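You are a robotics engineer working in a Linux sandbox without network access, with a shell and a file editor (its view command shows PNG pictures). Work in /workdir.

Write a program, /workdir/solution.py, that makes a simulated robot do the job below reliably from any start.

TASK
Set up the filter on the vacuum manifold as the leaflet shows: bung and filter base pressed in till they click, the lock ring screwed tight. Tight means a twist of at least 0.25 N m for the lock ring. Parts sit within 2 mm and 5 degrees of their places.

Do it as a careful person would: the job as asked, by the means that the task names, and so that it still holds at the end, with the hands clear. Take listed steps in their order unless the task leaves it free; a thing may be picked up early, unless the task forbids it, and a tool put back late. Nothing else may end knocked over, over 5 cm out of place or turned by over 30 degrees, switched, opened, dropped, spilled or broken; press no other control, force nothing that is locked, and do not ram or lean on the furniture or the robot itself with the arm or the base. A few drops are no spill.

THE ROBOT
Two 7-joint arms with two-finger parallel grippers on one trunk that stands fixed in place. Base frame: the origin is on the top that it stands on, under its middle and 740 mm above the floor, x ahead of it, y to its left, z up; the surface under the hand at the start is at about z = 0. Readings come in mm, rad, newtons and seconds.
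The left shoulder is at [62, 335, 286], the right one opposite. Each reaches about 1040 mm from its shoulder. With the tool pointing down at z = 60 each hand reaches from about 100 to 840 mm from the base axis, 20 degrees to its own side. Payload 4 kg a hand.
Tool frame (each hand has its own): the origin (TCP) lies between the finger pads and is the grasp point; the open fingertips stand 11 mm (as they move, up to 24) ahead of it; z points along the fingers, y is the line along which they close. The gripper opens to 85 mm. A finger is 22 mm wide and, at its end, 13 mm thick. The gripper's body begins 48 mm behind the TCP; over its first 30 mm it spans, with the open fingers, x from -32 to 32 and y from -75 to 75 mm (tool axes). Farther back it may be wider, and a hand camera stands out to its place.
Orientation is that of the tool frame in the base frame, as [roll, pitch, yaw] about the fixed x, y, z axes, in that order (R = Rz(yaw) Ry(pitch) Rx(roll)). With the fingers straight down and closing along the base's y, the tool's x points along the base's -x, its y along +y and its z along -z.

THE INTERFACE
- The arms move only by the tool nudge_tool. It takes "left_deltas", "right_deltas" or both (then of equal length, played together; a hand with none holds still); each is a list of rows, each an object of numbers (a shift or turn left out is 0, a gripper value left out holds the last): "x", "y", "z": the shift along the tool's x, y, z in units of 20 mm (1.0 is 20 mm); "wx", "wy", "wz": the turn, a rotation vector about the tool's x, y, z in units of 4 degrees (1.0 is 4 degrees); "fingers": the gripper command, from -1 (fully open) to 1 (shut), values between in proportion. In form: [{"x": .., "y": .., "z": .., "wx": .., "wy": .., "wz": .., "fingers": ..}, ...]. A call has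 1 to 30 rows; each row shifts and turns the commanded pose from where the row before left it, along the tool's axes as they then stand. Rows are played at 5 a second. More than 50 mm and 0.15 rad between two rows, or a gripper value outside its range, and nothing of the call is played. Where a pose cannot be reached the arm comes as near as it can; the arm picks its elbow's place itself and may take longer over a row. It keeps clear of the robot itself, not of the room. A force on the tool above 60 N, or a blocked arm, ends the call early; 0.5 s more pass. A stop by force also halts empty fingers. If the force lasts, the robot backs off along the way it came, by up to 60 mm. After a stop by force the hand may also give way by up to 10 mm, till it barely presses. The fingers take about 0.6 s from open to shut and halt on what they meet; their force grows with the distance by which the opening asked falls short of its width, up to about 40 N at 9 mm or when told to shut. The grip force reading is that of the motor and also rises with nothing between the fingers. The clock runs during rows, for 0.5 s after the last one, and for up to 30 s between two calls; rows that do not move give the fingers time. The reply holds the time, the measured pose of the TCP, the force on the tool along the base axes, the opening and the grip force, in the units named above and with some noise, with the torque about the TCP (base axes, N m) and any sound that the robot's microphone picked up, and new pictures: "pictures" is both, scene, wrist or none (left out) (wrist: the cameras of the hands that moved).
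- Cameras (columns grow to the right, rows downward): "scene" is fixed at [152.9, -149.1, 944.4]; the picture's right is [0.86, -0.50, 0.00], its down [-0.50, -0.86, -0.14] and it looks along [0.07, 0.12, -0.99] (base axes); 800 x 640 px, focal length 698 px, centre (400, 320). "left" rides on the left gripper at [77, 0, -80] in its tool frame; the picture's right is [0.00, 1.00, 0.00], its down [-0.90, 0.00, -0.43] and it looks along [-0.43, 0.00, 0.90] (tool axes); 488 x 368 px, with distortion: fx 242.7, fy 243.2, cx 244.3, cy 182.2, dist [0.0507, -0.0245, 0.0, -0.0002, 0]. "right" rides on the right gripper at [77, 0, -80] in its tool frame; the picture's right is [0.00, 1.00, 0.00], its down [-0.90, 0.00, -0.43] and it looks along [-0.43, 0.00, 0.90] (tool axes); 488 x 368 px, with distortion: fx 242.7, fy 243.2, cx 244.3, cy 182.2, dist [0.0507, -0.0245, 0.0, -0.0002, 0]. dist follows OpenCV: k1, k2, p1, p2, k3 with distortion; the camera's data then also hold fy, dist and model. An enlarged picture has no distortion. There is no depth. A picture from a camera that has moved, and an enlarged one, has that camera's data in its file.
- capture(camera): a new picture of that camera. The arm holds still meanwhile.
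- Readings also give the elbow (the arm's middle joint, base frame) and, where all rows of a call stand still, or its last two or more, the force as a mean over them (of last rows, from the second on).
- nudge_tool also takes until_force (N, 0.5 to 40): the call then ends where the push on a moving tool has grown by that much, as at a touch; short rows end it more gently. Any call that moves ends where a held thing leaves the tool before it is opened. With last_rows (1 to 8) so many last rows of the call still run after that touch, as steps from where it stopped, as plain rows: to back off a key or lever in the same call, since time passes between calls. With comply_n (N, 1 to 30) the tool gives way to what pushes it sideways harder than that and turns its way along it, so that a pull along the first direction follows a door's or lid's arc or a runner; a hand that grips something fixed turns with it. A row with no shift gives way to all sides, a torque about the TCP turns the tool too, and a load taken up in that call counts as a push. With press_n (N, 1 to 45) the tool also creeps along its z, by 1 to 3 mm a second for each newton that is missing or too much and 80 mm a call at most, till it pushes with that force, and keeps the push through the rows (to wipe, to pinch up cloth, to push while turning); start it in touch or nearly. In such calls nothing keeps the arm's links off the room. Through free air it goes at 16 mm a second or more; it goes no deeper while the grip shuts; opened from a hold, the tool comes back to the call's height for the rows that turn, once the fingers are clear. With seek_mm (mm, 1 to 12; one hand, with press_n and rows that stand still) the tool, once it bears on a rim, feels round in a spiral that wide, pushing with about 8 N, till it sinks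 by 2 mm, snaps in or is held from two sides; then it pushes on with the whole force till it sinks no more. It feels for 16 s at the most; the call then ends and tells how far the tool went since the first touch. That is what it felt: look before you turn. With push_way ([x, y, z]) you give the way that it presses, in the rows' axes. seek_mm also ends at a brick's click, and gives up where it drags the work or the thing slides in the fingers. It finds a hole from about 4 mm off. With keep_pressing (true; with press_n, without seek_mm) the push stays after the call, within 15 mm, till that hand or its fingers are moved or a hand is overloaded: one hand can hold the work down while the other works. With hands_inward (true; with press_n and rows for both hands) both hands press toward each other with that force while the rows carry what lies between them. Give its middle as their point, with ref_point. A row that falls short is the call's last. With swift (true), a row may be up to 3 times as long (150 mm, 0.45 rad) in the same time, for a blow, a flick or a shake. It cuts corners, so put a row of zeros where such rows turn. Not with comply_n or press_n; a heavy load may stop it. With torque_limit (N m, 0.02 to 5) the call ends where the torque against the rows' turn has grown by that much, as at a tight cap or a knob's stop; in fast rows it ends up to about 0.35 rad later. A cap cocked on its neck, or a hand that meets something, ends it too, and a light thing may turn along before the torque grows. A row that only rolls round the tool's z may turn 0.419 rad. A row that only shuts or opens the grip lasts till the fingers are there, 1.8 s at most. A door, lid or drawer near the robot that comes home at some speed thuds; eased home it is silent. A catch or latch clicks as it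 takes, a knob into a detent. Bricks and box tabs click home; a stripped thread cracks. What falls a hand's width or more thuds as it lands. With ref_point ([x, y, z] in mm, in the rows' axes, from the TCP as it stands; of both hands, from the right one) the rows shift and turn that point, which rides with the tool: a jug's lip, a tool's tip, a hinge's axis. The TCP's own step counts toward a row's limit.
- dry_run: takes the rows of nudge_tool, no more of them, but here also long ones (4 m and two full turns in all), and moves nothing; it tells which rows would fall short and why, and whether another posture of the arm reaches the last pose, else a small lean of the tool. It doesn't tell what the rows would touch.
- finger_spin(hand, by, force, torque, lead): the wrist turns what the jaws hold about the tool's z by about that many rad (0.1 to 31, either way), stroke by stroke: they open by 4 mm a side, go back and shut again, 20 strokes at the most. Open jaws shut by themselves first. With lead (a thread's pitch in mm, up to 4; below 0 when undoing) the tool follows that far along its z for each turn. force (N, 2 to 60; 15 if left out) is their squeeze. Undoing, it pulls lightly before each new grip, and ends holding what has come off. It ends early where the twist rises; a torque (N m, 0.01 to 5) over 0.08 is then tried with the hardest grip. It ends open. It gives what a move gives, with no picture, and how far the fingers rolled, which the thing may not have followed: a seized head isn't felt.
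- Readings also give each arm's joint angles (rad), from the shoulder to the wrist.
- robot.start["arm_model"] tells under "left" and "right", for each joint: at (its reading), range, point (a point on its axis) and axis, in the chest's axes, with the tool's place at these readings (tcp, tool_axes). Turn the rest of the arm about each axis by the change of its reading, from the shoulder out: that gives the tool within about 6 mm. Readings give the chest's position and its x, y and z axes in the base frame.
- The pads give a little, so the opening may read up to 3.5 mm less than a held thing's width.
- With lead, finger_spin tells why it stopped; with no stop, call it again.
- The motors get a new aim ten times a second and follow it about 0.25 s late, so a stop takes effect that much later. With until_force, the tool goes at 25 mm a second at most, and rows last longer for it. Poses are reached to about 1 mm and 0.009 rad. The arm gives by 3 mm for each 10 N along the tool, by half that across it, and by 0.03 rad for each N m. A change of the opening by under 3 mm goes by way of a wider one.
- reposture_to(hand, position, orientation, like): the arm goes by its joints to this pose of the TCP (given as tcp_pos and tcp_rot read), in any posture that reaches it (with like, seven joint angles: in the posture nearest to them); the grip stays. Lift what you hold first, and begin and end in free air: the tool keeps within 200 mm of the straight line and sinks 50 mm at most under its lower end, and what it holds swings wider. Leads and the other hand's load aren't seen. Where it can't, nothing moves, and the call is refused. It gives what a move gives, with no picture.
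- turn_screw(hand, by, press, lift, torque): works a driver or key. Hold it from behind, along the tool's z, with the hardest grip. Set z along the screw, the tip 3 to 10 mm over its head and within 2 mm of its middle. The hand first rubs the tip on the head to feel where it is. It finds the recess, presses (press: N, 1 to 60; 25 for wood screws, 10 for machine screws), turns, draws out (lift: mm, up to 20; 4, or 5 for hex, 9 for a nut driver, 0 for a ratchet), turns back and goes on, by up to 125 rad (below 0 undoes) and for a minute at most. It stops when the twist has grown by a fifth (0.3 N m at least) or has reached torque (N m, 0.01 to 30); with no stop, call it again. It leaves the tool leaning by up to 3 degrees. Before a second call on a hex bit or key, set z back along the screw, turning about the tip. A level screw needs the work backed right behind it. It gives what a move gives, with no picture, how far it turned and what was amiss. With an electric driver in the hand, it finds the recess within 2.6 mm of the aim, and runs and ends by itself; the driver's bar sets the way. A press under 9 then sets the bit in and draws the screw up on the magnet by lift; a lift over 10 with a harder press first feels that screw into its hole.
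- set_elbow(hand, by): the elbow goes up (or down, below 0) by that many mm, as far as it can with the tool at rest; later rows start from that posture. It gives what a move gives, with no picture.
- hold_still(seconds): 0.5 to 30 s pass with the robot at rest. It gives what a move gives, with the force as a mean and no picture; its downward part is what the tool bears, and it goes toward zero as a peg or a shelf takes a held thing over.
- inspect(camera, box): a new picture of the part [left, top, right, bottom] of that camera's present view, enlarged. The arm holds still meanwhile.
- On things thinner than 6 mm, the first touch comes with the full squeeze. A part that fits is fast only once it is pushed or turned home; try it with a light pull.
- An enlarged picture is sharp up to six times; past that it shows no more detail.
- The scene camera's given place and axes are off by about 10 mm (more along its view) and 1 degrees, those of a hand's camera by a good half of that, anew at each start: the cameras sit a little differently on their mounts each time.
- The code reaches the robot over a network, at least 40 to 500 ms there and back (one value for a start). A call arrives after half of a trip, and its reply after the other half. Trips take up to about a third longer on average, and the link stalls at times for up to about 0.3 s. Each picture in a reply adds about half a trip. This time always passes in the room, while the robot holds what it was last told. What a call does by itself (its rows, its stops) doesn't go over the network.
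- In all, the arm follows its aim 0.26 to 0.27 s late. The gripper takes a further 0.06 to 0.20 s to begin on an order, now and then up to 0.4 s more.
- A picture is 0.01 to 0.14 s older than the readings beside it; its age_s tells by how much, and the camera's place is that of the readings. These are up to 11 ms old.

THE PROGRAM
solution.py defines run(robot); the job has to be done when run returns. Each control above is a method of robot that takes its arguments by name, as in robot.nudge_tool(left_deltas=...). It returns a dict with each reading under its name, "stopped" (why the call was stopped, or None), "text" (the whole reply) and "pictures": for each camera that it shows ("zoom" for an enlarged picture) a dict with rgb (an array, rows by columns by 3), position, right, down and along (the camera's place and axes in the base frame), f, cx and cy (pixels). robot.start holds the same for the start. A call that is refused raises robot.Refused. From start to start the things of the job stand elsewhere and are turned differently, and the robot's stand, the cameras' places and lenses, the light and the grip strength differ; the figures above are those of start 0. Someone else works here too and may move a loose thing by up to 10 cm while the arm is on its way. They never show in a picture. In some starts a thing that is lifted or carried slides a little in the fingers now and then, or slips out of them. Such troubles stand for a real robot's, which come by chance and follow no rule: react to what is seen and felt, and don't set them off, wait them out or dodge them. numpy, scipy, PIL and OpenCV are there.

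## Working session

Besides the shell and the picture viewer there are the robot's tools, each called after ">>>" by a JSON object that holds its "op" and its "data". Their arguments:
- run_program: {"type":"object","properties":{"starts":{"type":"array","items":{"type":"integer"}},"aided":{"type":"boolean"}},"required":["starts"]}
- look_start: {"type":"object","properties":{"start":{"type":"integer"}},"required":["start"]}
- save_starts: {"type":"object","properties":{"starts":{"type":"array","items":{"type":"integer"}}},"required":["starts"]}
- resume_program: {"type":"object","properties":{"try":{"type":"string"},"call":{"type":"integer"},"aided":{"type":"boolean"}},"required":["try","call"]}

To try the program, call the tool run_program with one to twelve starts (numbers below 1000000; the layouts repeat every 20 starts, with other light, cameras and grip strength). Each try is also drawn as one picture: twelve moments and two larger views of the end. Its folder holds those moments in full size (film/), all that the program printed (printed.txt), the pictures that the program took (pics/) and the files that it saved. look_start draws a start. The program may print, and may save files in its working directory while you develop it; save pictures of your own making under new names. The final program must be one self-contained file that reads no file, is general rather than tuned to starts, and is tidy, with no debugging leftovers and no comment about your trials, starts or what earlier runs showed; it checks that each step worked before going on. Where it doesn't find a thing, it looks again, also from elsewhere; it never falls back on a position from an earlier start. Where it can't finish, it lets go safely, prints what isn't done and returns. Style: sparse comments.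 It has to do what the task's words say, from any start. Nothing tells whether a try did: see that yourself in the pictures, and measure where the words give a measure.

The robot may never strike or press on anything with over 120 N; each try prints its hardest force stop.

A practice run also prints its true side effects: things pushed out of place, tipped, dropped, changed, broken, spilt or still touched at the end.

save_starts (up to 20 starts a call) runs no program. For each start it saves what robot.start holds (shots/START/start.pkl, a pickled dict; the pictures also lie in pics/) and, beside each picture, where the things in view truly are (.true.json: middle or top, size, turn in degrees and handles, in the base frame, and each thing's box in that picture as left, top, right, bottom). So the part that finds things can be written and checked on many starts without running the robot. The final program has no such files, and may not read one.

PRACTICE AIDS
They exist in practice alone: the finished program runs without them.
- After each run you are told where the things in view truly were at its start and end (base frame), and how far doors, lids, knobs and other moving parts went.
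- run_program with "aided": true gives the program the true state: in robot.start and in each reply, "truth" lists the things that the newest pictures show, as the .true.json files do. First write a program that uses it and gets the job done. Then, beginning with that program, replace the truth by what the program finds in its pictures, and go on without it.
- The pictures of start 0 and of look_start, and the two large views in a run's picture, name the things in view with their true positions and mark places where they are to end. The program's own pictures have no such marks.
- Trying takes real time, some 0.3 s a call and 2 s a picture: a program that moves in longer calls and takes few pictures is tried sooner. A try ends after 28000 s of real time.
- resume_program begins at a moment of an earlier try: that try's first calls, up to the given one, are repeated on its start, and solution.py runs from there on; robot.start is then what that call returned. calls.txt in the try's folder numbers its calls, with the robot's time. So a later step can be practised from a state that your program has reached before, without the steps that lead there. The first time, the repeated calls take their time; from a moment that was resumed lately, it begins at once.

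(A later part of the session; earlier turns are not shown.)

```bash
cd /workdir && cat src/e_plan.py && sed -n 1,260p src/f_job.py
```

```text
# ---------------------------------------------------------------- finding ways

# onward: gives, for the last stop, some ways of which the arm should then be able to go one.
Choice = namedtuple("Choice", "arm stops cost onward", defaults=(0.0, None))
Posture = namedtuple("Posture", "pose joints")
HEIGHTS = (200, 270, 340)


def crowding(balls, blocks, others=None, leeway=0):
    """A cost for how near the balls come to the blocks and the other balls; infinite if they overlap beyond leeway."""
    cost = 0.0
    gaps = [((block.gaps(balls[:, :3]) - balls[:, 3]).min(), block.soft) for block in blocks]
    if others is not None:
        gaps.append(((cdist(balls[:, :3], others[:, :3]) - balls[:, 3:] - others[:, 3]).min(), False))
    for gap, soft in gaps:
        cost += max(30 - gap, 0) ** 2 / 15
        if gap < 1:
            cost += 20 * (1 - gap) if soft else 400 + 50 * (1 - gap) if gap > 1 - leeway else np.inf
    return cost


def strain(arm, trace):
    """A cost for working with these joint angles near the joints' ends or with a low elbow."""
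    return 150 * max(0.5 - arm.margin(trace), 0) ** 2 + max(600 - arm.links(trace[-1])[0][3, 2], 0) / 20


class Planner:
    """Picks among ways to do a thing the one that keeps clearest of the room and of the joints' ends."""

    def __init__(self, arms, things):
        self.arms, self.things, self.refused, self.failed, self.latest = arms, things, [], [], []
        self.room = ROOM + [Block((0, 0, 0), (0, 0, 200), 58, pose(arm.points[1] * (1, 1, 0))) for arm in arms]

    def blocks(self, without=()):
        names = [name for name in self.things if name not in (*without, *(arm.load for arm in self.arms))]
        return self.room + [block.placed(self.things[name]) for name in names for block in SHAPES[name].blocks]

    def staleness(self, T):
        """A cost that makes another attempt differ from those that failed."""
        return 80 * sum(np.linalg.norm((T - old)[:3, 3]) < 25 and angle_between(T, old) < 25 for old in self.failed)

    def foresee(self, choices, hand, blocks):
        """A rough cost for the best of some later choices, whatever the way there."""
        best = np.inf
        for choice in choices:
            arm, stops = choice.arm, choice.stops
            promising = choice.cost + crowding(balls_at(stops[-1], hand), blocks) < best
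            for q in arm.postures(stops[-1], (0,)) if promising else ():
                total = choice.cost + strain(arm, q[None]) + crowding(arm.balls(q, hand), blocks, arm.other.parked)
                if total < best and self.rehearse(arm, q, stops[-1], stops[:1]) is not None:
                    best = min(best, total + self.dead_end(choice, q))
        return best

    def dead_end(self, choice, q):
        """A cost for ending with joint angles from which the arm can't go on."""
        ways = choice.onward(choice.stops[-1]) if choice.onward else [[]]
        return 300 * all(self.rehearse(choice.arm, q, choice.stops[-1], way) is None for way in ways)

    def ways(self, arm, goal):
        """Straight ways at several heights; for an empty hand also ways by another posture."""
        start, q = arm.pose, arm.read("joint angles")
        yield [goal]
        for z in sorted({max(z, goal[2, 3]) for z in (min(start[2, 3], HEIGHTS[0]), *HEIGHTS)}):
            yield [at_height(start, max(z, start[2, 3])), at_height(goal, z), goal]
        for z in () if arm.load else sorted({max(z, goal[2, 3]) for z in HEIGHTS[1:]}):
            gate = at_height(goal, z)
            postures = [p for p in arm.postures(gate) if not any(np.allclose(p, r, atol=0.2) for r in self.refused)]
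            postures.sort(key=lambda p: np.linalg.norm(p - q) / 2 + abs(p[2]) - 4 * min(arm.margin(p), 0.7))
            for p in postures[:4]:
                yield [at_height(start, max(z, start[2, 3])), Posture(gate, p), goal]

    def rehearse(self, arm, q, start, stops):
        """The joint angles along the stops, or None if the arm can't follow them."""
        trace = [q]
        for stop in stops:
            if isinstance(stop, Posture):
                trace += list(np.linspace(trace[-1], stop.joints, 20)[1:])
                start = stop.pose
                continue
            for T in steps(start, [stop]):
                trace.append(arm.solve(trace[-1], T))
                if abs(trace[-1] - trace[-2]).max() > 0.4 or arm.margin(trace[-1]) < min(0.07, arm.margin(q) - 0.01):
                    return None
            start = stop
        return np.array(trace)

    def plan(self, choices, opening, touching=()):
        """The best choice and the way to its first stop. Its stops may come near the things named in touching."""
        hand = hand_balls(opening)
        blocks, fewer = self.blocks(), self.blocks(touching)
        others = {arm: arm.other.berth() for arm in self.arms}
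        rough = []
        for choice in choices:
            balls = np.vstack([balls_at(T, hand) for T in steps(choice.stops[0], choice.stops, 15)])
            cost = choice.cost + self.staleness(choice.stops[0]) + crowding(balls, fewer, others[choice.arm], leeway=5)
            rough.append((cost, choice))
        rough.sort(key=lambda r: r[0] + angle_between(r[1].arm.pose, r[1].stops[0]) / 30)
        best, worked = (np.inf, None, None), 0
        for cost, choice in rough:
            arm, stops = choice.arm, choice.stops
            if cost >= best[0] or worked > 15 or not arm.postures(stops[-1]):
                continue
            laden = hand
            if arm.load:
                shape = SHAPES[arm.load]
                load = [(0, 0, k * shape.height, np.hypot(shape.radius, shape.height / 4)) for k in (0.25, 0.75)]
                laden = np.vstack([hand, balls_at(arm.grip, np.array(load))])
            for way in self.ways(arm, stops[0]):
                by_joints = any(isinstance(stop, Posture) for stop in way)
                if cost + 15 * by_joints >= best[0]:
                    break
                there = self.rehearse(arm, arm.read("joint angles"), arm.pose, way)
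                work = None if there is None else self.rehearse(arm, there[-1], stops[0], stops)
                if work is None:
                    continue
                balls = [arm.balls(q, laden) for q in there[min(2, len(there) - 1):]]
                balls += [arm.balls(q, hand[:0]) for q in work]
                total = (cost + 15 * by_joints + crowding(np.vstack(balls), blocks, others[arm])
                         + 2 * np.linalg.norm(np.diff(there, axis=0), axis=1).sum()
                         + 20 * max(0.3 - arm.margin(there), 0) + strain(arm, work))
                total += self.dead_end(choice, work[-1]) if total < best[0] else 0
                worked += total < np.inf
                best = min(best, (total, choice, way), key=lambda b: b[0])
        if best[1] is None:
            raise NoWay("there is no free way for the hand")
        return best[1:]

    def follow(self, arm, stops, opening=None):
        """Moves through what should be free air. If it isn't, the arm keeps away from that place from then on."""
        try:
            arm.move(stops, opening=opening)
        except Stopped:
            self.room.append(Block((0, 0, -80), (0, 0, -80), 5, arm.halted_at, soft=True))
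            raise

    def withdraw(self, arm):
        """Draws the hand back along its fingers till it is clear of everything."""
        hand, blocks = hand_balls(arm.read("opening")), self.blocks()
        for back in range(0, 151, 15):
            T = arm.pose @ pose(UP * -back)
            if crowding(balls_at(T, hand), blocks, arm.other.berth()) < np.inf:
                return arm.move([T], stride=10) if back else None

    def travel(self, choices, opening=None, touching=()):
        """Brings an arm to the first stop of the best choice, which it gives."""
        for _ in range(4):
            choice, way = self.plan(choices, opening or choices[0].arm.read("opening"), touching)
            arm = choice.arm
            self.latest.append(choice.stops[0])
            if len(way) > 1 and isinstance(way[1], Posture):
                gate, joints = way[1]
                self.follow(arm, way[:1])
                try:
                    arm.link.call("reposture_to", hand=arm.side, position=gate[:3, 3].tolist(), like=joints.tolist(),
                                  orientation=Rotation.from_matrix(gate[:3, :3]).as_euler("xyz").tolist())
                except arm.link.robot.Refused:
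                    self.refused.append(joints)
                    continue
                way = way[2:]
            self.follow(arm, way, opening)
            return choice
        raise NoWay("the arm can't change its posture")


# ---------------------------------------------------------------- the job

BENCH, REACH = np.array([(-20, -360), (600, 380)]), np.array([(-100, -620), (740, 620)])
STATIONS = grid((120, -430), (560, 450), 220)
PARKS = np.array([(400, 540, 410), (400, 330, 410), (350, 240, 410), (280, 200, 410)])
HEADINGS = range(0, 360, 15)
# Turns of the hand, and the port's place in the tool frame, for finding how a hand's camera sits.
SIGHTS = [(0, (20, 0, 190)), (-80, (20, 50, 170)), (-80, (0, -15, 70)), (0, (-20, 10, 55)), (80, (5, 10, 70)),
          (80, (25, -55, 170))]
PECKS = [np.zeros(3)] * 2 + [leaning(a)[:, 0] * r for r, n in ((0.7, 6), (1.4, 10)) for a in np.arange(n) * 360 / n]
STROKE, RING_GRIP = 36.0, 26.0


def points_down(hand):
    return tilt_of(hand) > 110


def holding(hand, grip, foot, spin=0, along=UP):
    """The hand's pose that puts the gripped part's foot there, with its axis turned the shortest way to along."""
    axes = (hand @ grip)[:3, :3]
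    return pose(foot, leaning(spin) @ tipping(axes[:, 2], along) @ axes) @ np.linalg.inv(grip)


class Job:
    def __init__(self, robot):
        self.link = Link(robot)
        self.arms = left, right = Arm(self.link, "left"), Arm(self.link, "right")
        left.other, right.other = right, left
        self.things, self.stack, self.scene_error = {}, [], np.zeros(3)
        self.planner = Planner(self.arms, self.things)
        self.travel = self.planner.travel
        self.axis, self.mistaken = None, []
        self.tight = self.clicked = self.shaken = False

    # Finding things

    def park(self, arm):
        """Takes the hand out of the way; it stays near the trunk as long as the room isn't known."""
        places = PARKS[0 if "manifold" in self.things else -1:] * (1, arm.outward, 1)
        if np.linalg.norm(places - arm.pose[:3, 3], axis=1).min() > 20:
            self.travel([Choice(arm, [pose(place, tool_axes(h * arm.outward))], 40 * k)
                         for k, place in enumerate(places) for h in (-60, -30, 0)], 85)
        arm.parked = arm.berth()

    def loose(self):
        return [name for name in PARTS if name not in self.stack]

    def places(self, name, spots):
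        """Where the thing may rest, as (spots, floor): on the table in front of the leaflet, or on another thing."""
        points, free, raised = np.pad(spots, ((0, 0), (0, 1))), np.ones(len(spots), bool), []

        def gaps(other, block=0):
            return SHAPES[other].blocks[block].placed(self.things[other]).gaps(points)

        if name != "leaflet" and "leaflet" in self.things:
            local = carried(np.linalg.inv(self.things["leaflet"]), points)
            free = (local[:, 0] < -5) | (abs(local[:, 1]) > 220)
        if name == "stand":
            free &= gaps("manifold") > 25
        if name in PARTS:
            free &= gaps("manifold", 1) > SHAPES[name].radius - 8
            raised.append((spots[free & (gaps("manifold") < 1)], PLATE_TOP))
            free &= gaps("manifold") > 1e-6
        if name in PARTS and "stand" in self.things:
            free &= gaps("stand") > 8
            raised.append((spots[gaps("stand") <= 8], POST_TOP if name == "disc" else STAND_TOP))
        if name in self.loose()[:1] and self.shaken:
            on_stack = spots[np.linalg.norm(points - self.axis, axis=1) < 25]
            raised += [(on_stack, PARTS[name].seat + more) for more in (0, PARTS[name].entry)]
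        return [(spots[free], 0)] + raised

    def propped(self, view, name, spots, misses):
        """Fits of a part that may have fallen against something."""
        shape, points = SHAPES[name], np.pad(spots, ((0, 0), (0, 1)))
        props = [SHAPES[n].blocks[0].placed(self.things[n]) for n in ("manifold", "stand") if n in self.things]
        near = spots[np.min([block.gaps(points) for block in props], axis=0) < 20]
        guesses = ranked(misses)[:4]
        for tilt in (25, 60, 120, 155) if 180 in shape.tilts else (25, 60):
            guesses += ranked(view.search(shape, near, [PLATE_TOP], [tilt]))[:2]
        return [view.fit_freely(shape, T) for _, T in guesses]

    def doubtful(self, score, T):
        """Whether this is a weak fit among other people's things, or where one has misled before."""
        zones = [block.placed(self.things["manifold"]) for block in SURROUNDINGS] if self.axis is not None else []
        zones += [Block((0, 0, -100), (0, 0, 300), 25, pose(old[:3, 3])) for old in self.mistaken]
        return score < SURE and any(zone.gaps(T[None, :3, 3])[0] < 0 for zone in zones)

    def notice(self, view, names, area, wanted=None):
        """Looks for the things over the area; gives the names of those that it sees."""
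        seen = []
        for arm in self.arms:
            view.hide(arm.bulk())
        for name in names:
            shape, known = SHAPES[name], self.things.get(name)
            aside = known is not None and name != wanted
            if aside and not (abs(known[:2, 3] - area.mean(0)) < np.ptp(area, axis=0) / 2).all():
                continue
            spots, to_take = grid(*area, shape.step), name == wanted and name in PARTS
            fits = [] if known is None else [view.fit(shape, known, reach=6)]
            for tilts in (shape.tilts[:2], () if aside else shape.tilts[2:]):
                if tilts and (best_of(fits)[0] < SURE or (to_take and 0 in tilts)):
                    found = [fit for there, floor in self.places(name, spots) for fit in view.search(shape, there, [floor], tilts)]
                    fits += [fit for fit in found if fit[0] > SURE or not aside]
            if to_take and best_of(fits)[0] < SURE:
                fits += self.propped(view, name, spots, fits)
            score, T = best_of(fit for fit in fits if not self.doubtful(*fit))
            if score > SEEN:
                self.things[name] = T
                seen.append(name)
        return seen

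    def survey(self, names, wanted=None):
        view = self.link.view("scene", shifted(camera_of(self.link.robot.start["pictures"]["scene"]), -self.scene_error))
        seen = self.notice(view, names, BENCH, wanted)
        return seen + self.notice(view, [wanted], REACH, wanted) if wanted and wanted not in seen else seen

    def look_for(self, name, choices=()):
        """Brings a hand over the thing: by one of the choices or else from place to place; gives that arm."""
        names = ["stand"] + self.loose() if name in PARTS else [name]
        last = self.things[name][:2, 3] if name in self.things else BENCH.mean(0)
        stations = [s for s in STATIONS if "manifold" in self.things or np.linalg.norm(s) < 420]
        for spot in [None] * bool(choices) + sorted(stations, key=lambda s: np.linalg.norm(s - last)):
            if spot is not None:
                arm = self.arms[int(spot[1] < 0)]
                self.park(arm.other)
                choices = [Choice(arm, [pose((*spot, 290), tool_axes(h))]) for h in HEADINGS[::2]]
            with suppress(NoWay):
                arm = self.travel(choices, 85).arm
                under = at_height(arm.pose @ pose((-15, 0, 0)), 0)[:3, 3]
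                if name in self.notice(arm.look(under), names, under[:2] + [[-170], [170]], name):
                    return arm
                self.things.pop(name, None)
        self.mistaken.clear()
        raise Failed(f"the {name} is nowhere to be seen")

    def find_port(self):
        """Finds the port, and by it how the cameras really sit."""
        from_scene = "manifold" in self.survey(["leaflet", "manifold"])
        if not from_scene:
            self.look_for("manifold")
        first_guess = self.things["manifold"][:3, 3]
        port, sights = first_guess + UP * PORT_TOP, []
        for arm in self.arms:
            self.park(arm.other)
            ahead = heading_of(port - arm.points[1])
            for swing, place in SIGHTS:
                self.travel([Choice(arm, [pose(port, tool_axes(ahead + swing + more)) @ pose(-np.array(place))], abs(more))
                             for more in (0, -20, 20, -40, 40)])
                if not sights:
                    if not self.notice(arm.look(port, 150), ["manifold"], port[:2] + [[-60], [60]], "manifold"):
                        self.look_for("manifold")
                    port = self.things["manifold"][:3, 3] + UP * PORT_TOP
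                view = arm.look(port, 36)
                spots = grid(port[:2] - 18, port[:2] + 18, SHAPES["port"].step)
                score, T = best_of(view.search(SHAPES["port"], spots, (-8, -4, 0, 4, 8)))
                if T is not None:
                    score, T = view.fit(SHAPES["port"], T, (50, 50, 30, 1e-4, 1e-4, 1), reach=1.2)
                if score > SEEN:
                    sights.append((arm, arm.pose, unit(T[:3, 3] + UP * PORT_TOP - view.eye) @ view.axes))
                    port, misses = self.adjust_cameras(port, sights)
            if not sights or sum(s[0] is arm and miss < 0.6 for s, miss in zip(sights, misses)) < 4:
                raise Failed(f"the {arm.side} hand doesn't see the port well")
        self.axis = port * (1, 1, 0)
        self.things["port"], self.things["manifold"] = pose(self.axis), pose(self.axis, self.things["manifold"][:3, :3])
        self.scene_error = (first_guess - self.axis) * from_scene
        if "leaflet" in self.things:
            self.things["leaflet"] = shifted(self.things["leaflet"], -self.scene_error)

    def adjust_cameras(self, port, sights):
        """Sets the cameras' mount errors so that all lines of sight meet in the port; gives it and how far each misses."""
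        def misses(x):
            for arm, error in zip(self.arms, x[2:].reshape(2, 6)):
                arm.mount_error = pose(4 * error[:3], turn(0.007 * error[3:]))
            seen = [(carried(np.linalg.inv(T @ arm.mount @ arm.mount_error), np.r_[x[:2], PORT_TOP]), way)
                    for arm, T, way in sights]
            return np.array([np.cross(point, way) for point, way in seen])

        x = least_squares(lambda x: np.r_[misses(x).ravel() / 0.1, x[2:]], np.r_[port[:2], np.zeros(12)],
                          loss="soft_l1", f_scale=2).x
        return np.r_[x[:2], PORT_TOP], np.linalg.norm(misses(x), axis=1)

    # Handling parts

    def grips(self, name, T, arms):
        """The choices for taking the part in this pose, each with a stop over it and the grip."""
        waists, tilt, along = PARTS[name].waists, tilt_of(T), heading_of(T[:3, 2])
        tip = np.eye(3) if 45 <= tilt <= 135 else tipping(UP, T[:3, 2] * np.sign(T[2, 2]))
        if tilt < 45:
            # A leaning hand holds with the lower corners of its pads.
            grips = [(pose(carried(T, UP * (waists[0] + abs(lean) / 25)), tip @ tool_axes(h, lean))
                      @ pose((8 * np.sign(lean), 0, -20)), 2 * abs(lean)) for h in HEADINGS for lean in (0, 25, -25, 45)]
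        else:
            leans = ([(h, lean, 0) for h in HEADINGS[::2] for lean in (-30, -45, 45, 60)] if tilt > 135 else
                     [(along, -30, 0), (along, -45, 0), (along + 180, 45, 0), (along + 180, 60, 0)])
            leans += [(h, lean, 200) for h in (HEADINGS[::2] if tilt > 135 else (along, along + 180)) for lean in (0, 25)]
            point = carried(T, UP * waists[1 + int(tilt > 135)])
            grips = [(pose(point, tip @ tool_axes(h, lean)) @ pose(UP * -15), cost) for h, lean, cost in leans]

        def to_stack(G):
            for spin in (0, 45, -45, 90, -90, 135, -135):
                home = holding(G, np.linalg.inv(G) @ T, self.axis + UP * PARTS[name].seat, spin)
                z = home[2, 3] + PARTS[name].entry + 45
                yield [at_height(G, z), at_height(home, z), home]

        over = SHAPES[name].span(T)[1] + 48
        return [Choice(arm, [shifted(G, tip[:, 2] / tip[2, 2] * (over - G[2, 3])), G], cost, to_stack if tilt < 135 else None)
                for G, cost in grips for arm in arms]

    def on_stack(self, name):
        return name in self.things and np.linalg.norm(self.things[name][:2, 3] - self.axis[:2]) < 30

    def touching(self, name):
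        return [name] + ["port", *self.stack] * int(self.on_stack(name))

    def go_over(self, name):
        """Finds the part and brings a hand over it; gives that arm."""
        choices = []
        if name in self.things:
            T = self.things[name]
            over = at_height(pose(SHAPES[name].centre(T)), max(250, SHAPES[name].span(T)[1] + 130))[:3, 3]
            choices = [Choice(arm, [pose(over, tool_axes(h)) @ pose((aside, 0, 0))], aside / 5)
                       for arm in self.arms for h in HEADINGS for aside in (0, 90)]
            with suppress(NoWay):
                best = self.planner.plan(self.grips(name, T, self.arms), SHAPES[name].gape, self.touching(name))[0]
                choices = [c._replace(cost=c.cost + angle_between(best.stops[0], c.stops[0]) / 5)
                           for c in choices if c.arm is best.arm]
        return self.look_for(name, choices)

    def approach(self, name, arm):
        """Makes this hand, or else the other, ready to grip the part; gives that arm and the stops of its grip."""
        for arms in ([arm], self.arms):
            with suppress(NoWay):
                return self.travel(self.grips(name, self.things[name], arms), SHAPES[name].gape, self.touching(name))[:2]
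            self.park(arm)
        raise NoGrip(f"the fingers have no room at the {name}")

    def look_closely(self, arm, name):
        """Finds the part's pose from near by; gives the shift and turn by which it differs from the expected one."""
        shape, expected = SHAPES[name], self.things[name]
        centre = shape.centre(expected)
        view = arm.look(centre, np.hypot(shape.radius, shape.height / 2) + 12)
        fits = [view.fit(shape, expected)]
        fits.append(view.fit_freely(shape, fits[0][1]))
        for heading, rise in product(HEADINGS[::4] if best_of(fits)[0] < SURE else (), (-5, 5)):
            guess = pose(centre + UP * rise, tipping(UP, leaning(heading, 12)[:, 2])) @ shifted(expected, -centre)
            fits.append(view.fit_freely(shape, guess))
        score, T = best_of(fits)
        if score < SEEN:
            self.mistaken.append(self.things.pop(name))
            raise Failed(f"the {name} isn't where it seemed to be")
        self.things[name] = T
        return pose(shape.centre(T), tipping(expected[:3, 2], T[:3, 2])) @ pose(-centre)

    def make_room(self, name):
        """Takes away a loose part that stands in the way of gripping this one."""
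        T = self.things[name]
        grips, hand = self.grips(name, T, self.arms), hand_balls(SHAPES[name].gape)
        for other in self.loose()[1:]:
```

```bash
cd /workdir && sed -n 260,570p src/f_job.py
```

```text
        for other in self.loose()[1:]:
            near = other in self.things and np.linalg.norm((self.things[other] - T)[:3, 3]) < 200
            if near and self.planner.foresee(grips, hand, self.planner.blocks([name, other])) < np.inf:
                with suppress(NoGrip):
                    return self.put_down(self.take(other))
        self.mistaken.append(self.things.pop(name))
        raise Failed(f"the {name} can't be reached")

    def take(self, name):
        arm = self.go_over(name)
        for _ in range(3):
            arm, stops = self.approach(name, arm)
            over, G = self.look_closely(arm, name) @ np.array(stops)
            if np.linalg.norm((G - stops[1])[:3, 3]) < 6 and angle_between(G, stops[1]) < 8:
                break
        try:
            for share in (0.3, 0.8, 1, 1):
                arm.move([between(over, G, share)], stride=5, until_force=5)
        except Stopped:
            if arm.halted_at[2, 3] > G[2, 3] + 5:
                raise
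            arm.move([shifted(arm.halted_at, UP * 1.5)], stride=5)
        arm.pinch(name)
        held = np.linalg.inv(arm.pose) @ self.things[name]
        arm.load, arm.width = name, arm.read("opening")
        arm.grip = pose(held[:3, 3] * (1, 0, 1), turn([0, np.arctan2(held[0, 2], held[2, 2]), 0]))
        arm.move([shifted(arm.pose, UP * 15)], stride=5)
        arm.move([shifted(arm.pose, UP * (70 if self.on_stack(name) else 40))])
        return arm

    def gauge_grip(self, arm):
        """Looks how the part now sits in the fingers, where it may have slid or swung."""
        shape, T = SHAPES[arm.load], arm.pose @ arm.grip
        view = arm.look(shape.centre(T), np.hypot(shape.radius, shape.height / 2) + 15)
        best = (SEEN, T)
        for swings in ((0,), (-0.06, 0.06, -0.14, 0.14)):
            for swing, slid in product(swings if best[0] < SURE else (), range(0, 13, 2)):
                guess = shifted(arm.pose @ pose(UP * 12, turn([0, swing, 0])) @ shifted(arm.grip, UP * -12), UP * -slid)
                best = best_of([best, view.fit(shape, guess, (1, 0.3, 3, 1e-4, 0.01, 1e-4), 2, arm.pose[:3, :3])])
        arm.grip = np.linalg.inv(arm.pose) @ best[1]

    def let_go(self, arm, push=0.0):
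        """Takes the load off the part, opens and goes up."""
        name, arm.load = arm.load, None
        self.things[name] = arm.pose @ arm.grip
        arm.shift(np.r_[0.3 * arm.force[:2], 0.3 * max(push, 0)])
        arm.fingers(SHAPES[name].gape - 2)
        arm.move([at_height(arm.pose, max(arm.pose[2, 3], SHAPES[name].span(self.things[name])[1]) + 45)], stride=15)

    def put_down(self, arm):
        """Sets the held part on a free spot; if it isn't upright, a quarter turn nearer to that where the hand can."""
        shape = SHAPES[arm.load]
        self.gauge_grip(arm)
        T = arm.pose @ arm.grip
        turns = [(UP if tilt_of(T) < 135 else -unit(arm.pose[:3, 2] * (1, 1, 0)), 0), (T[:3, 2], 400)]
        spots, blocks = np.pad(grid((140, -300), (500, 300), 20), ((0, 0), (0, 1))), self.planner.blocks()
        room = np.min([block.gaps(spots + UP * 5) for block in blocks[1:]], axis=0)
        room = np.minimum(room, cdist(spots[:, :2], [a.points[1, :2] for a in self.arms]).min(1) - 170)
        hand, choices = hand_balls(shape.gape), []
        for _ in range(12):
            k = np.argmax(np.minimum(room, 130) - np.linalg.norm(spots - T[:3, 3] * (1, 1, 0), axis=1) / 10)
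            for spin, (along, cost) in product(HEADINGS[::2], turns):
                G = holding(arm.pose, arm.grip, spots[k], spin, along)
                G = shifted(G, spots[k] - shape.centre(G @ arm.grip) * (1, 1, 0) - UP * shape.span(G @ arm.grip)[0])
                if points_down(G) and arm.postures(G, (-30, 0, 30)):
                    if 45 < tilt_of(G @ arm.grip) < 135:
                        cost += self.planner.foresee(self.grips(arm.load, G @ arm.grip, self.arms), hand, blocks)
                    choices.append(Choice(arm, [shifted(G, UP * 90), G], cost + 0.5 * max(110 - room[k], 0)))
            room[np.linalg.norm(spots - spots[k], axis=1) < 70] = 0
        try:
            G = self.travel(choices).stops[-1]
        except NoWay:
            G = shifted(arm.pose, UP * -shape.span(arm.pose @ arm.grip)[0])
        arm.play(steps(arm.pose, [shifted(G, UP * 8)], 5), rest=3, until_force=3)
        self.sink(arm, G[2, 3] - 6, lambda: 1.5)
        self.let_go(arm)

    def sink(self, arm, z, limit):
        """Lowers the hand toward z, giving way sideways, till it pushes with limit(); gives that push."""
        tare, force, touching = arm.force.clip(-1, 1), np.zeros(3), False
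        for _ in range(60):
            left = arm.pose[2, 3] - z
            if left < 0.2 or force[2] > limit():
                break
            give = 0.25 * force[:2] * (np.linalg.norm(force[:2]) > 0.6)
            if touching or left < 4:
                stopped = arm.shift(np.r_[give, -0.7])
            else:
                stopped = arm.shift(np.r_[give, -min(left - 3.5, 12)], stride=1, until_force=2.5)
            force = arm.force - tare
            touching = stopped or force[2] > 1
        return force[2]

    def insert(self, arm):
        """Lowers the held part onto the stack, feeling round for the way in, and lets go."""
        name, heard = arm.load, len(self.link.sounds)
        part = PARTS[name]
        foot = self.axis + UP * (part.seat + part.drop)
        homes = [holding(arm.pose, arm.grip, foot, spin) for spin in HEADINGS]
        self.travel([Choice(arm, [shifted(G, UP * (part.entry + 45)), G]) for G in homes], touching=["port", *self.stack])
        for k, peck in enumerate(PECKS):
            afresh = k in (0, 1, 8)
            if afresh:
                arm.move([holding(arm.pose, arm.grip, foot + UP * (part.entry + 45))], stride=10)
                self.gauge_grip(arm)
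            home = holding(arm.pose, arm.grip, foot + peck)
            for gap in (20, 11, 6, 3.5, 2)[0 if afresh else 3:]:
                if arm.play(steps(arm.pose, [shifted(home, UP * (part.entry + gap))], 5), rest=2, until_force=3):
                    break

            def short():
                return arm.pose[2, 3] - home[2, 3]

            push = self.sink(arm, home[2, 3] - 1.5 - 3 * part.clicks, lambda: 8 if part.clicks and short() < 15 else 3.5)
            if short() < 5 and "snap" in self.link.sounds[heard:] if part.clicks else short() < 3:
                return self.let_go(arm, push)
            arm.move([at_height(home, max(home[2, 3] + part.entry, arm.pose[2, 3]) + 6)], stride=3)
        arm.move([shifted(arm.pose, UP * 40)], stride=10)
        raise Failed(f"the {name} doesn't go on")

    def put_on(self, arm):
        name, heard = arm.load, len(self.link.sounds)
        try:
            self.insert(arm)
        except Failed:
            # A part that slips over the stack may well fall into its place.
            if arm.load or np.linalg.norm(arm.pose[:2, 3] - self.axis[:2]) > 70:
                raise
            self.things[name] = pose(self.axis + UP * PARTS[name].seat)
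            self.planner.withdraw(arm)
        if not ("snap" in self.link.sounds[heard:] if PARTS[name].clicks else self.sits([arm], name, PARTS[name].seat)):
            raise Failed(f"the {name} doesn't sit right")
        self.stack.append(name)

    def sits(self, arms, name, z):
        """Looks whether the part stands straight on the stack, with its foot at z."""
        top = max(SHAPES[n].span(self.things[n])[1] for n in [name] + self.stack)
        choices = [Choice(arm, [pose(self.axis + UP * (top + 45), tool_axes(h)) @ pose((45, 0, 0))])
                   for arm in arms for h in HEADINGS]
        # The funnel hides the far side of the ring.
        shape, least = SHAPES[name].above(PARTS[name].hidden), SEEN * (0.75 if name == "ring" else 1)
        for _ in range(3):
            arm = self.travel(choices, 85).arm
            view = arm.look(self.axis + UP * (z + (shape.height + PARTS[name].hidden) / 2), 50)
            score, T = best_of(view.fit(shape, pose(self.axis + UP * (z + more)), (0.3, 0.3, 5, 0.01, 0.01, 1e-3), 1.5)
                               for more in range(0, 11, 2))
            if score > least:
                self.things[name] = T
                if abs(T[2, 3] - z) < 1.8 and tilt_of(T) < 4:
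                    return True
            choices = [c for c in choices if c.arm is arm and angle_between(c.stops[0], arm.pose) > 50]
        return False

    def add_part(self):
        name = self.loose()[0]
        self.survey(["stand"] + self.loose(), name)
        if self.shaken and self.stack[2:] and not self.on_stack(name):
            top = self.stack[-1]
            if not self.sits(self.arms, top, PARTS[top].seat):
                raise Failed(f"the {self.stack.pop()} has left its place")
            self.clear_hands()
        try:
            arm = self.take(name)
        except NoGrip:
            return self.make_room(name)
        self.shaken, tilt = False, tilt_of(arm.pose @ arm.grip)
        # The base would hardly stay standing on its stem, so it goes from lying straight into the bung.
        if tilt < 45 or (tilt < 135 and name == "base" and points_down(holding(arm.pose, arm.grip, self.axis))):
            self.put_on(arm)
        else:
            self.put_down(arm)

    # Screwing

    def from_side(self, heading, tilt, z, back):
        return pose(self.axis + UP * z - leaning(heading)[:, 0] * back, tool_axes(heading, tilt))

    def screwed(self, T, degrees):
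        """The pose after a right-hand turn down the stack's thread."""
        return pose(self.axis - UP * PITCH * degrees / 360, leaning(-degrees)) @ shifted(T, -self.axis)

    def side_grips(self, arms, tilts, z, back, swings=()):
        """The choices for reaching in at the stack, each arm from its own side, which leaves room for the other."""
        choices = []
        for arm, heading, tilt in product(arms, range(80, 201, 6), tilts):
            G = self.from_side(-arm.outward * heading, tilt, z, back)
            stops = [G @ pose(UP * -75), G, *(self.screwed(G, swing) for swing in swings)]
            choices.append(Choice(arm, stops, abs(tilt - tilts[0]) + abs(heading - 105) / 4))
        return choices

    def reach_in(self, choices, opening):
        arm, stops = self.travel(choices, opening, ["port", *self.stack])[:2]
        for share in (0.4, 0.8, 1, 1):
            arm.move([between(*stops[:2], share)], stride=5, until_force=5)
        return arm, stops[1]

    def back_out(self, arm, opening):
        arm.fingers(opening)
        arm.move([arm.pose @ pose(UP * -75)], stride=10)

    def twist(self, arm):
        """The twist between the two hands, about the stack."""
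        return (arm.read("moment")[2] - arm.other.read("moment")[2]) / 2

    def screw(self, arm, start):
        """Turns the ring stroke by stroke, gently till it binds and then by degrees till it is tight."""
        z, binding, elbow = self.things["ring"][2, 3], False, arm.read("elbow")
        for _ in range(45):
            begin = at_height(start, z + RING_GRIP)
            arm.move([self.screwed(begin, angle_between(begin, arm.pose) * k) for k in (0.75, 0.5, 0.25, 0)], opening=66)
            arm.keep_elbow(elbow)
            arm.move([begin])
            arm.pinch("ring", 0 if binding else 53)
            if binding:
                twists = []
                for _ in range(24):
                    arm.play([self.screwed(arm.pose, 0.8)], rest=3)
                    twists.append(self.twist(arm))
                    if twists[-1] > 1.4 * TWIST or sum(twist > TWIST for twist in twists) > 1:
                        return
                binding = False
            else:
                binding = arm.play([self.screwed(arm.pose, a) for a in np.linspace(0, STROKE, 19)[1:]], torque_limit=0.18)
                binding = binding or self.twist(arm) > 0.18
                z = max(z - PITCH * angle_between(begin, arm.pose) / 360, RING_HOME)
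            arm.fingers(66)
        raise Failed("the ring doesn't get tight")

    def tighten(self):
        """One hand holds the base, which would turn along, while the other screws the ring down."""
        holder, _ = self.reach_in(self.side_grips(self.arms, (72, 65), 90, 10), 64)
        arm = holder.other
        strokes = self.side_grips([arm], (58, 52), RING_HOME + RING_GRIP + 3, 10, np.linspace(0, STROKE, 4))
        try:
            holder.pinch("base")
            _, start = self.reach_in(strokes, 72)
            try:
                self.screw(arm, start)
            finally:
                self.back_out(arm, 72)
            self.park(arm)
            holder.shift(UP * 0)
            holder.shift(UP * 0.3 * self.sink(holder, holder.pose[2, 3] - 8, lambda: 8))
        finally:
            self.back_out(holder, 64)
        self.tight = self.sits([holder], "ring", RING_HOME)
        if not self.tight:
            raise Failed("the ring isn't down on its thread")

    def click_bung(self):
        """The base's click jolts the bung loose. Pinches its head and presses it in again, if need be after easing it up."""
        heard = len(self.link.sounds)
        arm, grip = self.reach_in(self.side_grips(self.arms, (60,), 80, back=24), 46)
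        try:
            arm.pinch("bung")
            for lift in (0, 3, 5):
                if not self.link.snapped(heard):
                    arm.shift(UP * lift, stride=1)
                    push = self.sink(arm, grip[2, 3] - 6, lambda: 6)
                    arm.shift(np.r_[0.3 * arm.force[:2], 0.2 * push])
        finally:
            self.back_out(arm, 46)
        self.clicked = self.link.snapped(heard)
        if not self.clicked:
            raise Failed("the bung didn't click")

    # The order of things

    def clear_hands(self):
        for arm in self.arms:
            if arm.load:
                self.put_down(arm)
            self.planner.withdraw(arm)
            self.park(arm)

    def next_step(self):
        if self.axis is None:
            return self.find_port
        if self.loose():
            return self.add_part
        if not self.tight:
            return self.tighten
        return None if self.clicked else self.click_bung

    def do(self):
        troubles = 0
        self.survey(["leaflet", "manifold"])
        for _ in range(40):
            step = self.next_step()
            try:
                self.clear_hands()
                self.planner.latest.clear()
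                if step is None:
                    break
                step()
            except (Failed, self.link.robot.Refused) as trouble:
                print(f"Trouble: {trouble}.")
                troubles, self.shaken = troubles + 1, True
                self.planner.failed += self.planner.latest
                if troubles > 14:
                    break
        undone = ([f"the {name} isn't on" for name in self.loose()] + ["the ring isn't tight"] * (not self.tight)
                  + ["the bung isn't clicked in"] * (not self.clicked))
        print("Not done: " + "; ".join(undone) + "." if undone else "The filter is set up.")


def run(robot):
    Job(robot).do()
```

```bash
cd /workdir && cat dev.py drop.py lg.sh ed.py; cat t37.py t38.py; ls runs | tail -30; ls tmp | head -50
```

```text
# ---- dev
import time, pickle, sys
np.set_printoptions(precision=2, suppress=True, linewidth=200)
NM={'bung':'rubber bung','base':'filter base','disc':'sintered filter disc','funnel':'filter funnel','ring':'lock ring','stand':'filter parts stand','leaflet':'filter leaflet'}
DEV={'n':0,'job':None,'truth':{},'pic':0}
def LOG(*a):
    j=DEV['job']; open('log.txt','a').write(f"[{DEV['n']} {j.link.reading['time'] if j else 0:.0f}s cpu{time.process_time():.0f}] "+' '.join(map(str,a))+'\n')
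_call=Link.call
def call(self,control,**k):
    DEV['n']+=1
    try: r=_call(self,control,**k)
    except self.robot.Refused as e: LOG('REFUSED',control,e); raise
    ex=[l[:150] for l in r['text'].split('\n') if not l.startswith(('time','left_','right_','chest','left joints','right joints','hardest','stops so','truth','taken'))]
    if ex and control!='inspect': LOG('   !',ex)
    if control=='inspect': DEV['pic']+=1
    for t in r.get('truth',[]) or []: DEV['truth'][t['name']]=t
    return r
Link.call=call
def tru(name):
    t=DEV['truth'].get(NM.get(name)); return (t['centre'],t['tilt']) if t else ''
_vi=View.__init__
def vi(self,picture,camera,cast): _vi(self,picture,camera,cast); self.id=DEV['n']; self.rgb=picture['rgb']; self.camera=camera; self.picture=picture; self.last=None
View.__init__=vi
def snap(v,items,tag):
    im=np.ascontiguousarray(np.asarray(v.rgb)[...,::-1]).copy()
    for sh,T in items:
        if T is None: continue
        for u in v.project(sh.outline(T,v.eye)[0]): cv2.circle(im,tuple(np.rint(u).astype(int).tolist()),1,(255,0,255),-1)
    cv2.imwrite(f'v{v.id:04d}_{tag}.jpg',im)
    pickle.dump((v.camera,[T for _,T in items],DEV['truth'],[(a.pose,a.grip) for a in DEV['job'].arms]),open(f'v{v.id:04d}_{tag}.pkl','wb'))
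def nameof(shape): return next((n for n,s in SHAPES.items() if s is shape or (s.paint==shape.paint and s.height==shape.height and n in PARTS)),'?')
_fit=View.fit; _search=View.search
def search(self,shape,*a,**k):
    DEV['quiet']=True; t=time.process_time(); r=_search(self,shape,*a,**k); DEV['quiet']=False; n=nameof(shape); b=best_of(r)
    if b[0]>0.2: LOG(f'   search {n} {b[0]:.2f}',shape.centre(b[1]),f'tilt {tilt_of(b[1]):.0f} {time.process_time()-t:.1f}s',tru(n))
    return r
_ff=View.fit_freely
def ff(self,shape,T):
    DEV['quiet']=True; r=_ff(self,shape,T); DEV['quiet']=False; n=nameof(shape)
    if r[0]>0.25: LOG(f'   fit freely {n} {r[0]:.2f}',shape.centre(r[1]),'moved',shape.centre(r[1])-shape.centre(T),f'tilt {tilt_of(r[1]):.1f}',tru(n))
    if not DEV.get('noticing') and (self.last is None or r[0]>self.last): self.last=r[0]; snap(self,[(shape,r[1])],n)
    return r
View.fit_freely=ff
def fit(self,shape,T,leeway=RESTING,*a,**k):
    r=_fit(self,shape,T,leeway,*a,**k); n=nameof(shape)
    if not DEV.get('quiet'):
        if r[0]>0.2: LOG(f'   fit {n} {r[0]:.2f}',shape.centre(r[1]),'moved',shape.centre(r[1])-shape.centre(T),f'tilt {tilt_of(r[1]):.1f}',tru(n))
        if not DEV.get('noticing') and (self.last is None or r[0]>self.last): self.last=r[0]; snap(self,[(shape,r[1])],n)
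    return r
View.search=search; View.fit=fit
_notice=Job.notice
def notice(self,view,names,*a,**k):
    DEV['noticing']=True; r=_notice(self,view,names,*a,**k); DEV['noticing']=False
    LOG('  noticed',r); snap(view,[(SHAPES[n],self.things[n]) for n in r],'notice'); return r
Job.notice=notice
def wrap(cls,name,show=None):
    f=getattr(cls,name)
    def g(self,*a,**k):
        if show is None: LOG(name,*[x.side if isinstance(x,Arm) else x for x in a if isinstance(x,(Arm,str))])
        t=time.process_time()
        try: r=f(self,*a,**k)
        except Failed as e: LOG('FAILED in',name,e); raise
        if show: LOG(' ',name,show(self,r,*a),f'{time.process_time()-t:.1f}s')
        return r
    setattr(cls,name,g)
for n in('find_port','take','put_on','put_down','tighten','click_bung','let_go','screw','back_out','make_room'): wrap(Job,n)
def desc(T): return f"{T[:3,3].round(0)} h{heading_of(np.cross(T[:3,1],-UP)):.0f} t{np.degrees(np.arcsin(np.clip(T[2,0],-1,1))):.0f}"
wrap(Planner,'plan',lambda s,r,*a:f"{r[0].arm.side} {desc(r[0].stops[0])} way {['J' if isinstance(w,Posture) else round(w[2,3]) for w in r[1]]} from q {r[0].arm.read('joint angles')}")
wrap(Job,'adjust_cameras',lambda s,r,*a:f"{r[0]} miss {r[1]} "+' '.join(f"{x.mount_error[:3,3]} {np.degrees(turn_of(x.mount_error[:3,:3]))}" for x in s.arms))
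wrap(Job,'sits',lambda s,r,arms,n,z:f"{n} {r} {s.things[n][:3,3]-s.axis-UP*z} tilt {tilt_of(s.things[n]):.1f}")
wrap(Job,'sink',lambda s,r,arm,z,l:f"push {r:.1f} at {arm.pose[:3,3]} over {arm.pose[2,3]-z:.1f} F {arm.force}"+(f" foot-axis {(arm.pose@arm.grip)[:3,3]-s.axis}" if arm.load else ''))
_gg=Job.gauge_grip
def gg(self,arm):
    a=arm.grip; _gg(self,arm); LOG('  gauge',arm.load,'foot',a[:3,3],'->',arm.grip[:3,3],f'turned {angle_between(a,arm.grip):.1f}')
Job.gauge_grip=gg
wrap(Arm,'fingers',lambda s,r,o:f"{s.side} {o:.0f} -> {s.read('opening')} {s.read('grasp_force')} at {s.pose[:3,3]} F {s.force}")
_tw=Job.twist
def tw(self,arm):
    holder=arm.other; r=_tw(self,arm); LOG(f'   twist {r:.2f}',arm.read('moment'),holder.read('moment'),desc(arm.pose),arm.force,holder.read('force')); return r
Job.twist=tw
_shift=Arm.shift
def shift(self,by,*a,**k):
    r=_shift(self,by,*a,**k); LOG('     shift',np.array(by),'->',self.pose[:3,3],self.force,'STOP' if r else ''); return r
Arm.shift=shift
_ke=Arm.keep_elbow
def ke(self,place):
    a=self.read('elbow'); P=self.pose; _ke(self,place); LOG('   elbow off',a-place,'->',self.read('elbow')-place,'tool moved',(self.pose-P)[:3,3])
Arm.keep_elbow=ke
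_ns=Job.next_step
def ns(self):
    pickle.dump((self.things,self.stack,self.scene_error,self.axis,self.tight,self.link.sounds,[(a.mount,a.mount_error,a.load,a.grip) for a in self.arms]),open(f"state{DEV['n']:04d}.pkl",'wb'))
    LOG('=== step; stack',self.stack,self.link.sounds); return _ns(self)
Job.next_step=ns
def run(robot):
    if RESUME: robot.start['pictures']={c:robot.capture(camera=c)['pictures'][c] for c in ('scene','left','right')}
    j=Job(robot); DEV['job']=j
    if RESUME:
        DEV['n']=RESUME[0]; st=pickle.loads(RESUME[1]); j.things.update(st[0]); j.stack,j.scene_error,j.axis,j.tight,j.link.sounds=st[1:6]
        for a,s in zip(j.arms,st[6]): a.mount,a.mount_error,a.load,a.grip=s
    try: j.do()
    finally: print('sounds',j.link.sounds,'calls',DEV['n'],'pics',DEV['pic'],'cpu',round(time.process_time()),'time',j.link.reading['time'])
# ---- drop test
DROP={'done':set(),'arm':None,'rng':None}
_take=Job.take
def take(self,name):
    arm=_take(self,name)
    if DROP['rng'] is None: DROP['rng']=np.random.default_rng(int(abs(np.sum(self.link.robot.start['pictures']['scene']['rgb'],dtype=np.int64)))%100000)
    if name not in DROP['done'] and not RESUME and tilt_of(arm.pose@arm.grip)<45: DROP['done'].add(name); DROP['arm']=arm
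    return arm
Job.take=take
_lc=Link.call
def lc(self,control,**k):
    arm=DROP['arm']; key=f'{arm.side}_deltas' if arm else None
    if control=='nudge_tool' and key in k and len(k[key])>3:
        DROP['arm']=None; rows=k[key]; n=min(int(DROP['rng'].uniform(0.15,1.0)*len(rows)),len(rows)-1)
        rows=[dict(r) for r in rows[:n+3]]; rows[n]['fingers']=float(1-2*(arm.width+12)/85); k[key]=rows
        name,arm.load=arm.load,None; _lc(self,control,**k); arm.fingers(arm.width+12)
        LOG('DROPPED',name,'row',n,'hand',arm.pose[:3,3],'from axis',(arm.pose[:3,3]-DEV['job'].axis)[:2])
        raise Failed(f'the {name} slipped out of the fingers')
    return _lc(self,control,**k)
Link.call=lc
Job.tighten=lambda self:setattr(self,'tight',True)
Job.click_bung=lambda self:setattr(self,'clicked',True)
#!/bin/bash
# lg.sh RUN from_call to_call [all]
awk -v a=$2 -v b=$3 '{n=substr($1,2)+0} n>=a && n<=b' runs/$1/log.txt | if [ -z "$4" ]; then grep -v '^\[[^]]*\]  *\(shift\|fit\|search\)'; else cat; fi | cut -c1-${W:-190}
def sub(f,*pairs):
    s=open(f).read()
    for a,b in pairs:
        assert s.count(a)==1,(f,a,s.count(a)); s=s.replace(a,b)
    open(f,'w').write(s)
from tv import *
run=sys.argv[1]; name=sys.argv[2]; ns=eval(sys.argv[3]); stn=int(sys.argv[4])
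j=job(int(run.split('start')[1]))
st=pickle.load(open(f'runs/{run}/state{stn:04d}.pkl','rb')); j.stack,j.scene_error,j.axis=st[1:4]; j.shaken=True
ims=[]
for n,pic,cam,Ts,truth,arms in saved(run,'notice'):
    if n not in ns: continue
    j.things.clear(); j.things.update(st[0]); j.things.pop(name,None)
    c,cast=cast_for(run,cam,arms); v=View(pic,cam,cast)
    for a,(P,_) in zip(j.arms,arms):
        q=min(a.postures(P),key=lambda q:abs(q[2])+abs(q[4])); j.link.reading.update({a.side+'_joint angles':q,a.side+'_tcp_pos':P[:3,3],a.side+'_tcp_rot':Rotation.from_matrix(P[:3,:3]).as_euler('xyz')})
    if c=='scene': area=BENCH if np.ptp(pic['rgb'].shape) else BENCH
    else: P=arms[c=='right'][0]; area=at_height(P@pose((-15,0,0)),0)[:2,3]+[[-170],[170]]
    t=time.process_time(); r=j.notice(v,[name],area,name)
    T=j.things.get(name); print(n,c,r,'' if T is None else (SHAPES[name].centre(T),round(tilt_of(T)),round(heading_of(T[:3,2])),round(v.fit(SHAPES[name],T)[0],2)),f'{time.process_time()-t:.0f}s',flush=True)
    rgb=(pic['rgb']*(0.5+0.5*v.paints[SHAPES[name].paint][...,None])).astype(np.uint8)
    ims.append(cv2.resize(draw(v,rgb,[(name,T)],2),(533,420),interpolation=cv2.INTER_AREA))
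mont(ims,3)
from tv import *
# crops round the true place of a part, with edge map and paint
def crops(run,name,ns,pat='notice',R=70):
    ims=[]; sh=SHAPES[name]
    for n,pic,cam,Ts,truth,arms in saved(run,pat):
        if n not in ns: continue
        c,cast=cast_for(run,cam,arms); v=View(pic,cam,cast); t=truth[NM[name]]; C=np.array(t['centre'],float)
        fits=[]
        for h in range(0,360,10):
            T=leaning(h,t['tilt']); fits.append(v.fit(sh,pose(C-T@sh.middle,T),reach=4))
            if t['tilt']%180<3: break
        s,T=best_of(fits); pts,ways,faces=sh.outline(T,v.eye); pm=v.paint_match(sh,T,faces)
        print(run,n,c,f'score {s:.2f} paint {pm:.2f} edges {s/max(pm,1e-3)**.5:.2f}',sh.centre(T),C,t['tilt'],round(heading_of(T[:3,2])),'free',round(v.fit_freely(sh,T)[0],2))
        u=v.project(C); sc=v.scale(C); k=4; r=int(R*sc*k); x,y=(u*k).astype(int)
        for rgb,items in ((pic['rgb'],[]),((np.dstack([v.paints[sh.paint]*0.6,v.edges.max(0),v.edges.max(0)])*255).astype(np.uint8),[(name,T)])):
            im=cv2.copyMakeBorder(draw(v,rgb,items,k),r,r,r,r,cv2.BORDER_CONSTANT); ims.append(cv2.resize(im[y:y+2*r,x:x+2*r],(380,380),interpolation=cv2.INTER_AREA))
    return ims
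if __name__=='__main__':
    ims=[]
    for a in eval(sys.argv[1]): ims+=crops(*a)
    mont(ims,4)
039_start65
040_start43
041_start52
042_start54
043_start54
044_start54
045_start60
045_start61
045_start64
045_start66
045_start67
045_start72
045_start74
045_start76
045_start77
045_start78
045_start79
045_start85
046_start100
046_start101
046_start102
046_start103
046_start104
046_start106
046_start107
046_start108
046_start109
046_start110
046_start111
046_start112
a.png
a.txt
b.txt
b_vision_old.py
ed1.py
ed2.py
ed3.py
ed4.py
fix16r.npy
g0.txt
g1.txt
o1
o1.txt
o2
o2.txt
sc0.png
sc1.png
sc2.png
sc3.png
sc4.png
src_036
src_038
src_039
src_044
src_045
src_046a
things0.pkl
things1.pkl
things10.pkl
things11.pkl
things12.pkl
things13.pkl
things14.pkl
things15.pkl
things16.pkl
things17.pkl
things18.pkl
things19.pkl
things2.pkl
things3.pkl
things4.pkl
things5.pkl
things6.pkl
things7.pkl
things8.pkl
things9.pkl
xx.py
```

```bash
cd /workdir && grep -n "DROPPED\|=== step\|FAILED\|heard" runs/046_start107/log.txt | head -60 | cut -c1-220; echo; grep -n "DROPPED\|=== step\|FAILED\|heard" runs/046_start111/log.txt | head -60 | cut -c1-220
```

```text
4:[1 0s cpu15] === step; stack [] []
63:[32 122s cpu67] === step; stack [] []
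93:[49 209s cpu116] DROPPED bung row 10 hand [349.6  69.9 154.3] from axis [-0.41 -0.02]
94:[49 209s cpu116] FAILED in put_on the bung doesn't sit right
95:[49 209s cpu116] === step; stack [] []
131:[75 279s cpu141]    ! ['heard: snap']
140:[81 287s cpu142] === step; stack ['bung'] ['snap']
180:[96 361s cpu206] DROPPED base row 7 hand [350.8  69.5 195.6] from axis [ 0.79 -0.42]
181:[96 361s cpu206] FAILED in put_on the base doesn't sit right
182:[96 361s cpu206] === step; stack ['bung'] ['snap']
208:[107 409s cpu235]    ! ['heard: snap, pop']
490:[381 895s cpu242] FAILED in put_on the base doesn't go on
491:[381 895s cpu242] === step; stack ['bung'] ['snap', 'snap', 'pop']
830:[687 1477s cpu292] FAILED in put_on the base doesn't go on
831:[687 1477s cpu292] === step; stack ['bung'] ['snap', 'snap', 'pop']
1155:[978 2036s cpu341] FAILED in put_on the base doesn't go on
1156:[978 2036s cpu341] === step; stack ['bung'] ['snap', 'snap', 'pop']
1479:[1272 2600s cpu388] FAILED in put_on the base doesn't go on
1480:[1272 2600s cpu388] === step; stack ['bung'] ['snap', 'snap', 'pop']
1817:[1575 3176s cpu440] FAILED in put_on the base doesn't go on
1818:[1575 3176s cpu440] === step; stack ['bung'] ['snap', 'snap', 'pop']
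2140:[1870 3751s cpu496] FAILED in put_on the base doesn't go on
2141:[1870 3751s cpu496] === step; stack ['bung'] ['snap', 'snap', 'pop']
2455:[2157 4318s cpu554] FAILED in put_on the base doesn't go on
2456:[2157 4318s cpu554] === step; stack ['bung'] ['snap', 'snap', 'pop']
2835:[2464 4941s cpu661] FAILED in put_on the base doesn't go on
2836:[2464 4941s cpu661] === step; stack ['bung'] ['snap', 'snap', 'pop']
3161:[2757 5523s cpu734] FAILED in put_on the base doesn't go on
3162:[2757 5523s cpu734] === step; stack ['bung'] ['snap', 'snap', 'pop']
3423:[3005 6005s cpu773] FAILED in put_on the base doesn't go on
3424:[3005 6005s cpu773] === step; stack ['bung'] ['snap', 'snap', 'pop']
3475:[3036 6105s cpu812] FAILED in take the base slipped out of the fingers
3476:[3036 6105s cpu812] === step; stack ['bung'] ['snap', 'snap', 'pop']
3811:[3324 6646s cpu844] FAILED in put_on the base doesn't go on
3812:[3324 6646s cpu844] === step; stack ['bung'] ['snap', 'snap', 'pop']
4135:[3617 7198s cpu881] FAILED in put_on the base doesn't go on

4:[1 0s cpu17] === step; stack [] []
63:[30 120s cpu72] === step; stack [] []
89:[47 191s cpu128] DROPPED bung row 1 hand [270.6  90.  122.9] from axis [-79.32 120.11]
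90:[47 191s cpu128] FAILED in put_on the bung slipped out of the fingers
91:[47 191s cpu128] === step; stack [] []
117:[70 257s cpu152]    ! ['heard: snap', "stopped in row 10 (right hand): the force on the tool changed by as much as was asked; the commanded pose now lies on the row's line, as far along as "]
130:[80 271s cpu152] === step; stack ['bung'] ['snap']
153:[95 319s cpu174] DROPPED base row 10 hand [350.8 -30.2 193.7] from axis [ 0.88 -0.09]
154:[95 319s cpu174] FAILED in put_on the base doesn't sit right
155:[95 319s cpu174] === step; stack ['bung'] ['snap']
182:[106 369s cpu204]    ! ['heard: snap']
184:[107 370s cpu204]    ! ['heard: pop']
501:[395 875s cpu213] FAILED in put_on the base doesn't go on
502:[395 875s cpu213] === step; stack ['bung'] ['snap', 'snap', 'pop']
847:[705 1464s cpu261] FAILED in put_on the base doesn't go on
848:[705 1464s cpu261] === step; stack ['bung'] ['snap', 'snap', 'pop']
1169:[1001 2030s cpu305] FAILED in put_on the base doesn't go on
1170:[1001 2030s cpu305] === step; stack ['bung'] ['snap', 'snap', 'pop']
1491:[1294 2589s cpu351] FAILED in put_on the base doesn't go on
1492:[1294 2589s cpu351] === step; stack ['bung'] ['snap', 'snap', 'pop']
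1816:[1591 3166s cpu402] FAILED in put_on the base doesn't go on
1817:[1591 3166s cpu402] === step; stack ['bung'] ['snap', 'snap', 'pop']
2142:[1889 3738s cpu449] FAILED in put_on the base doesn't go on
2143:[1889 3738s cpu449] === step; stack ['bung'] ['snap', 'snap', 'pop']
2489:[2203 4333s cpu503] FAILED in put_on the base doesn't go on
2490:[2203 4333s cpu503] === step; stack ['bung'] ['snap', 'snap', 'pop']
2820:[2505 4920s cpu559] FAILED in put_on the base doesn't go on
2821:[2505 4920s cpu559] === step; stack ['bung'] ['snap', 'snap', 'pop']
3158:[2816 5513s cpu613] FAILED in put_on the base doesn't go on
3159:[2816 5513s cpu613] === step; stack ['bung'] ['snap', 'snap', 'pop']
3515:[3138 6108s cpu659] FAILED in put_on the base doesn't go on
3516:[3138 6108s cpu659] === step; stack ['bung'] ['snap', 'snap', 'pop']
3846:[3439 6661s cpu689] FAILED in put_on the base doesn't go on
3847:[3439 6661s cpu689] === step; stack ['bung'] ['snap', 'snap', 'pop']
4146:[3715 7196s cpu727] FAILED in put_on the base doesn't go on
4147:[3715 7196s cpu727] === step; stack ['bung'] ['snap', 'snap', 'pop']
4473:[4014 7757s cpu763] FAILED in put_on the base doesn't go on
```

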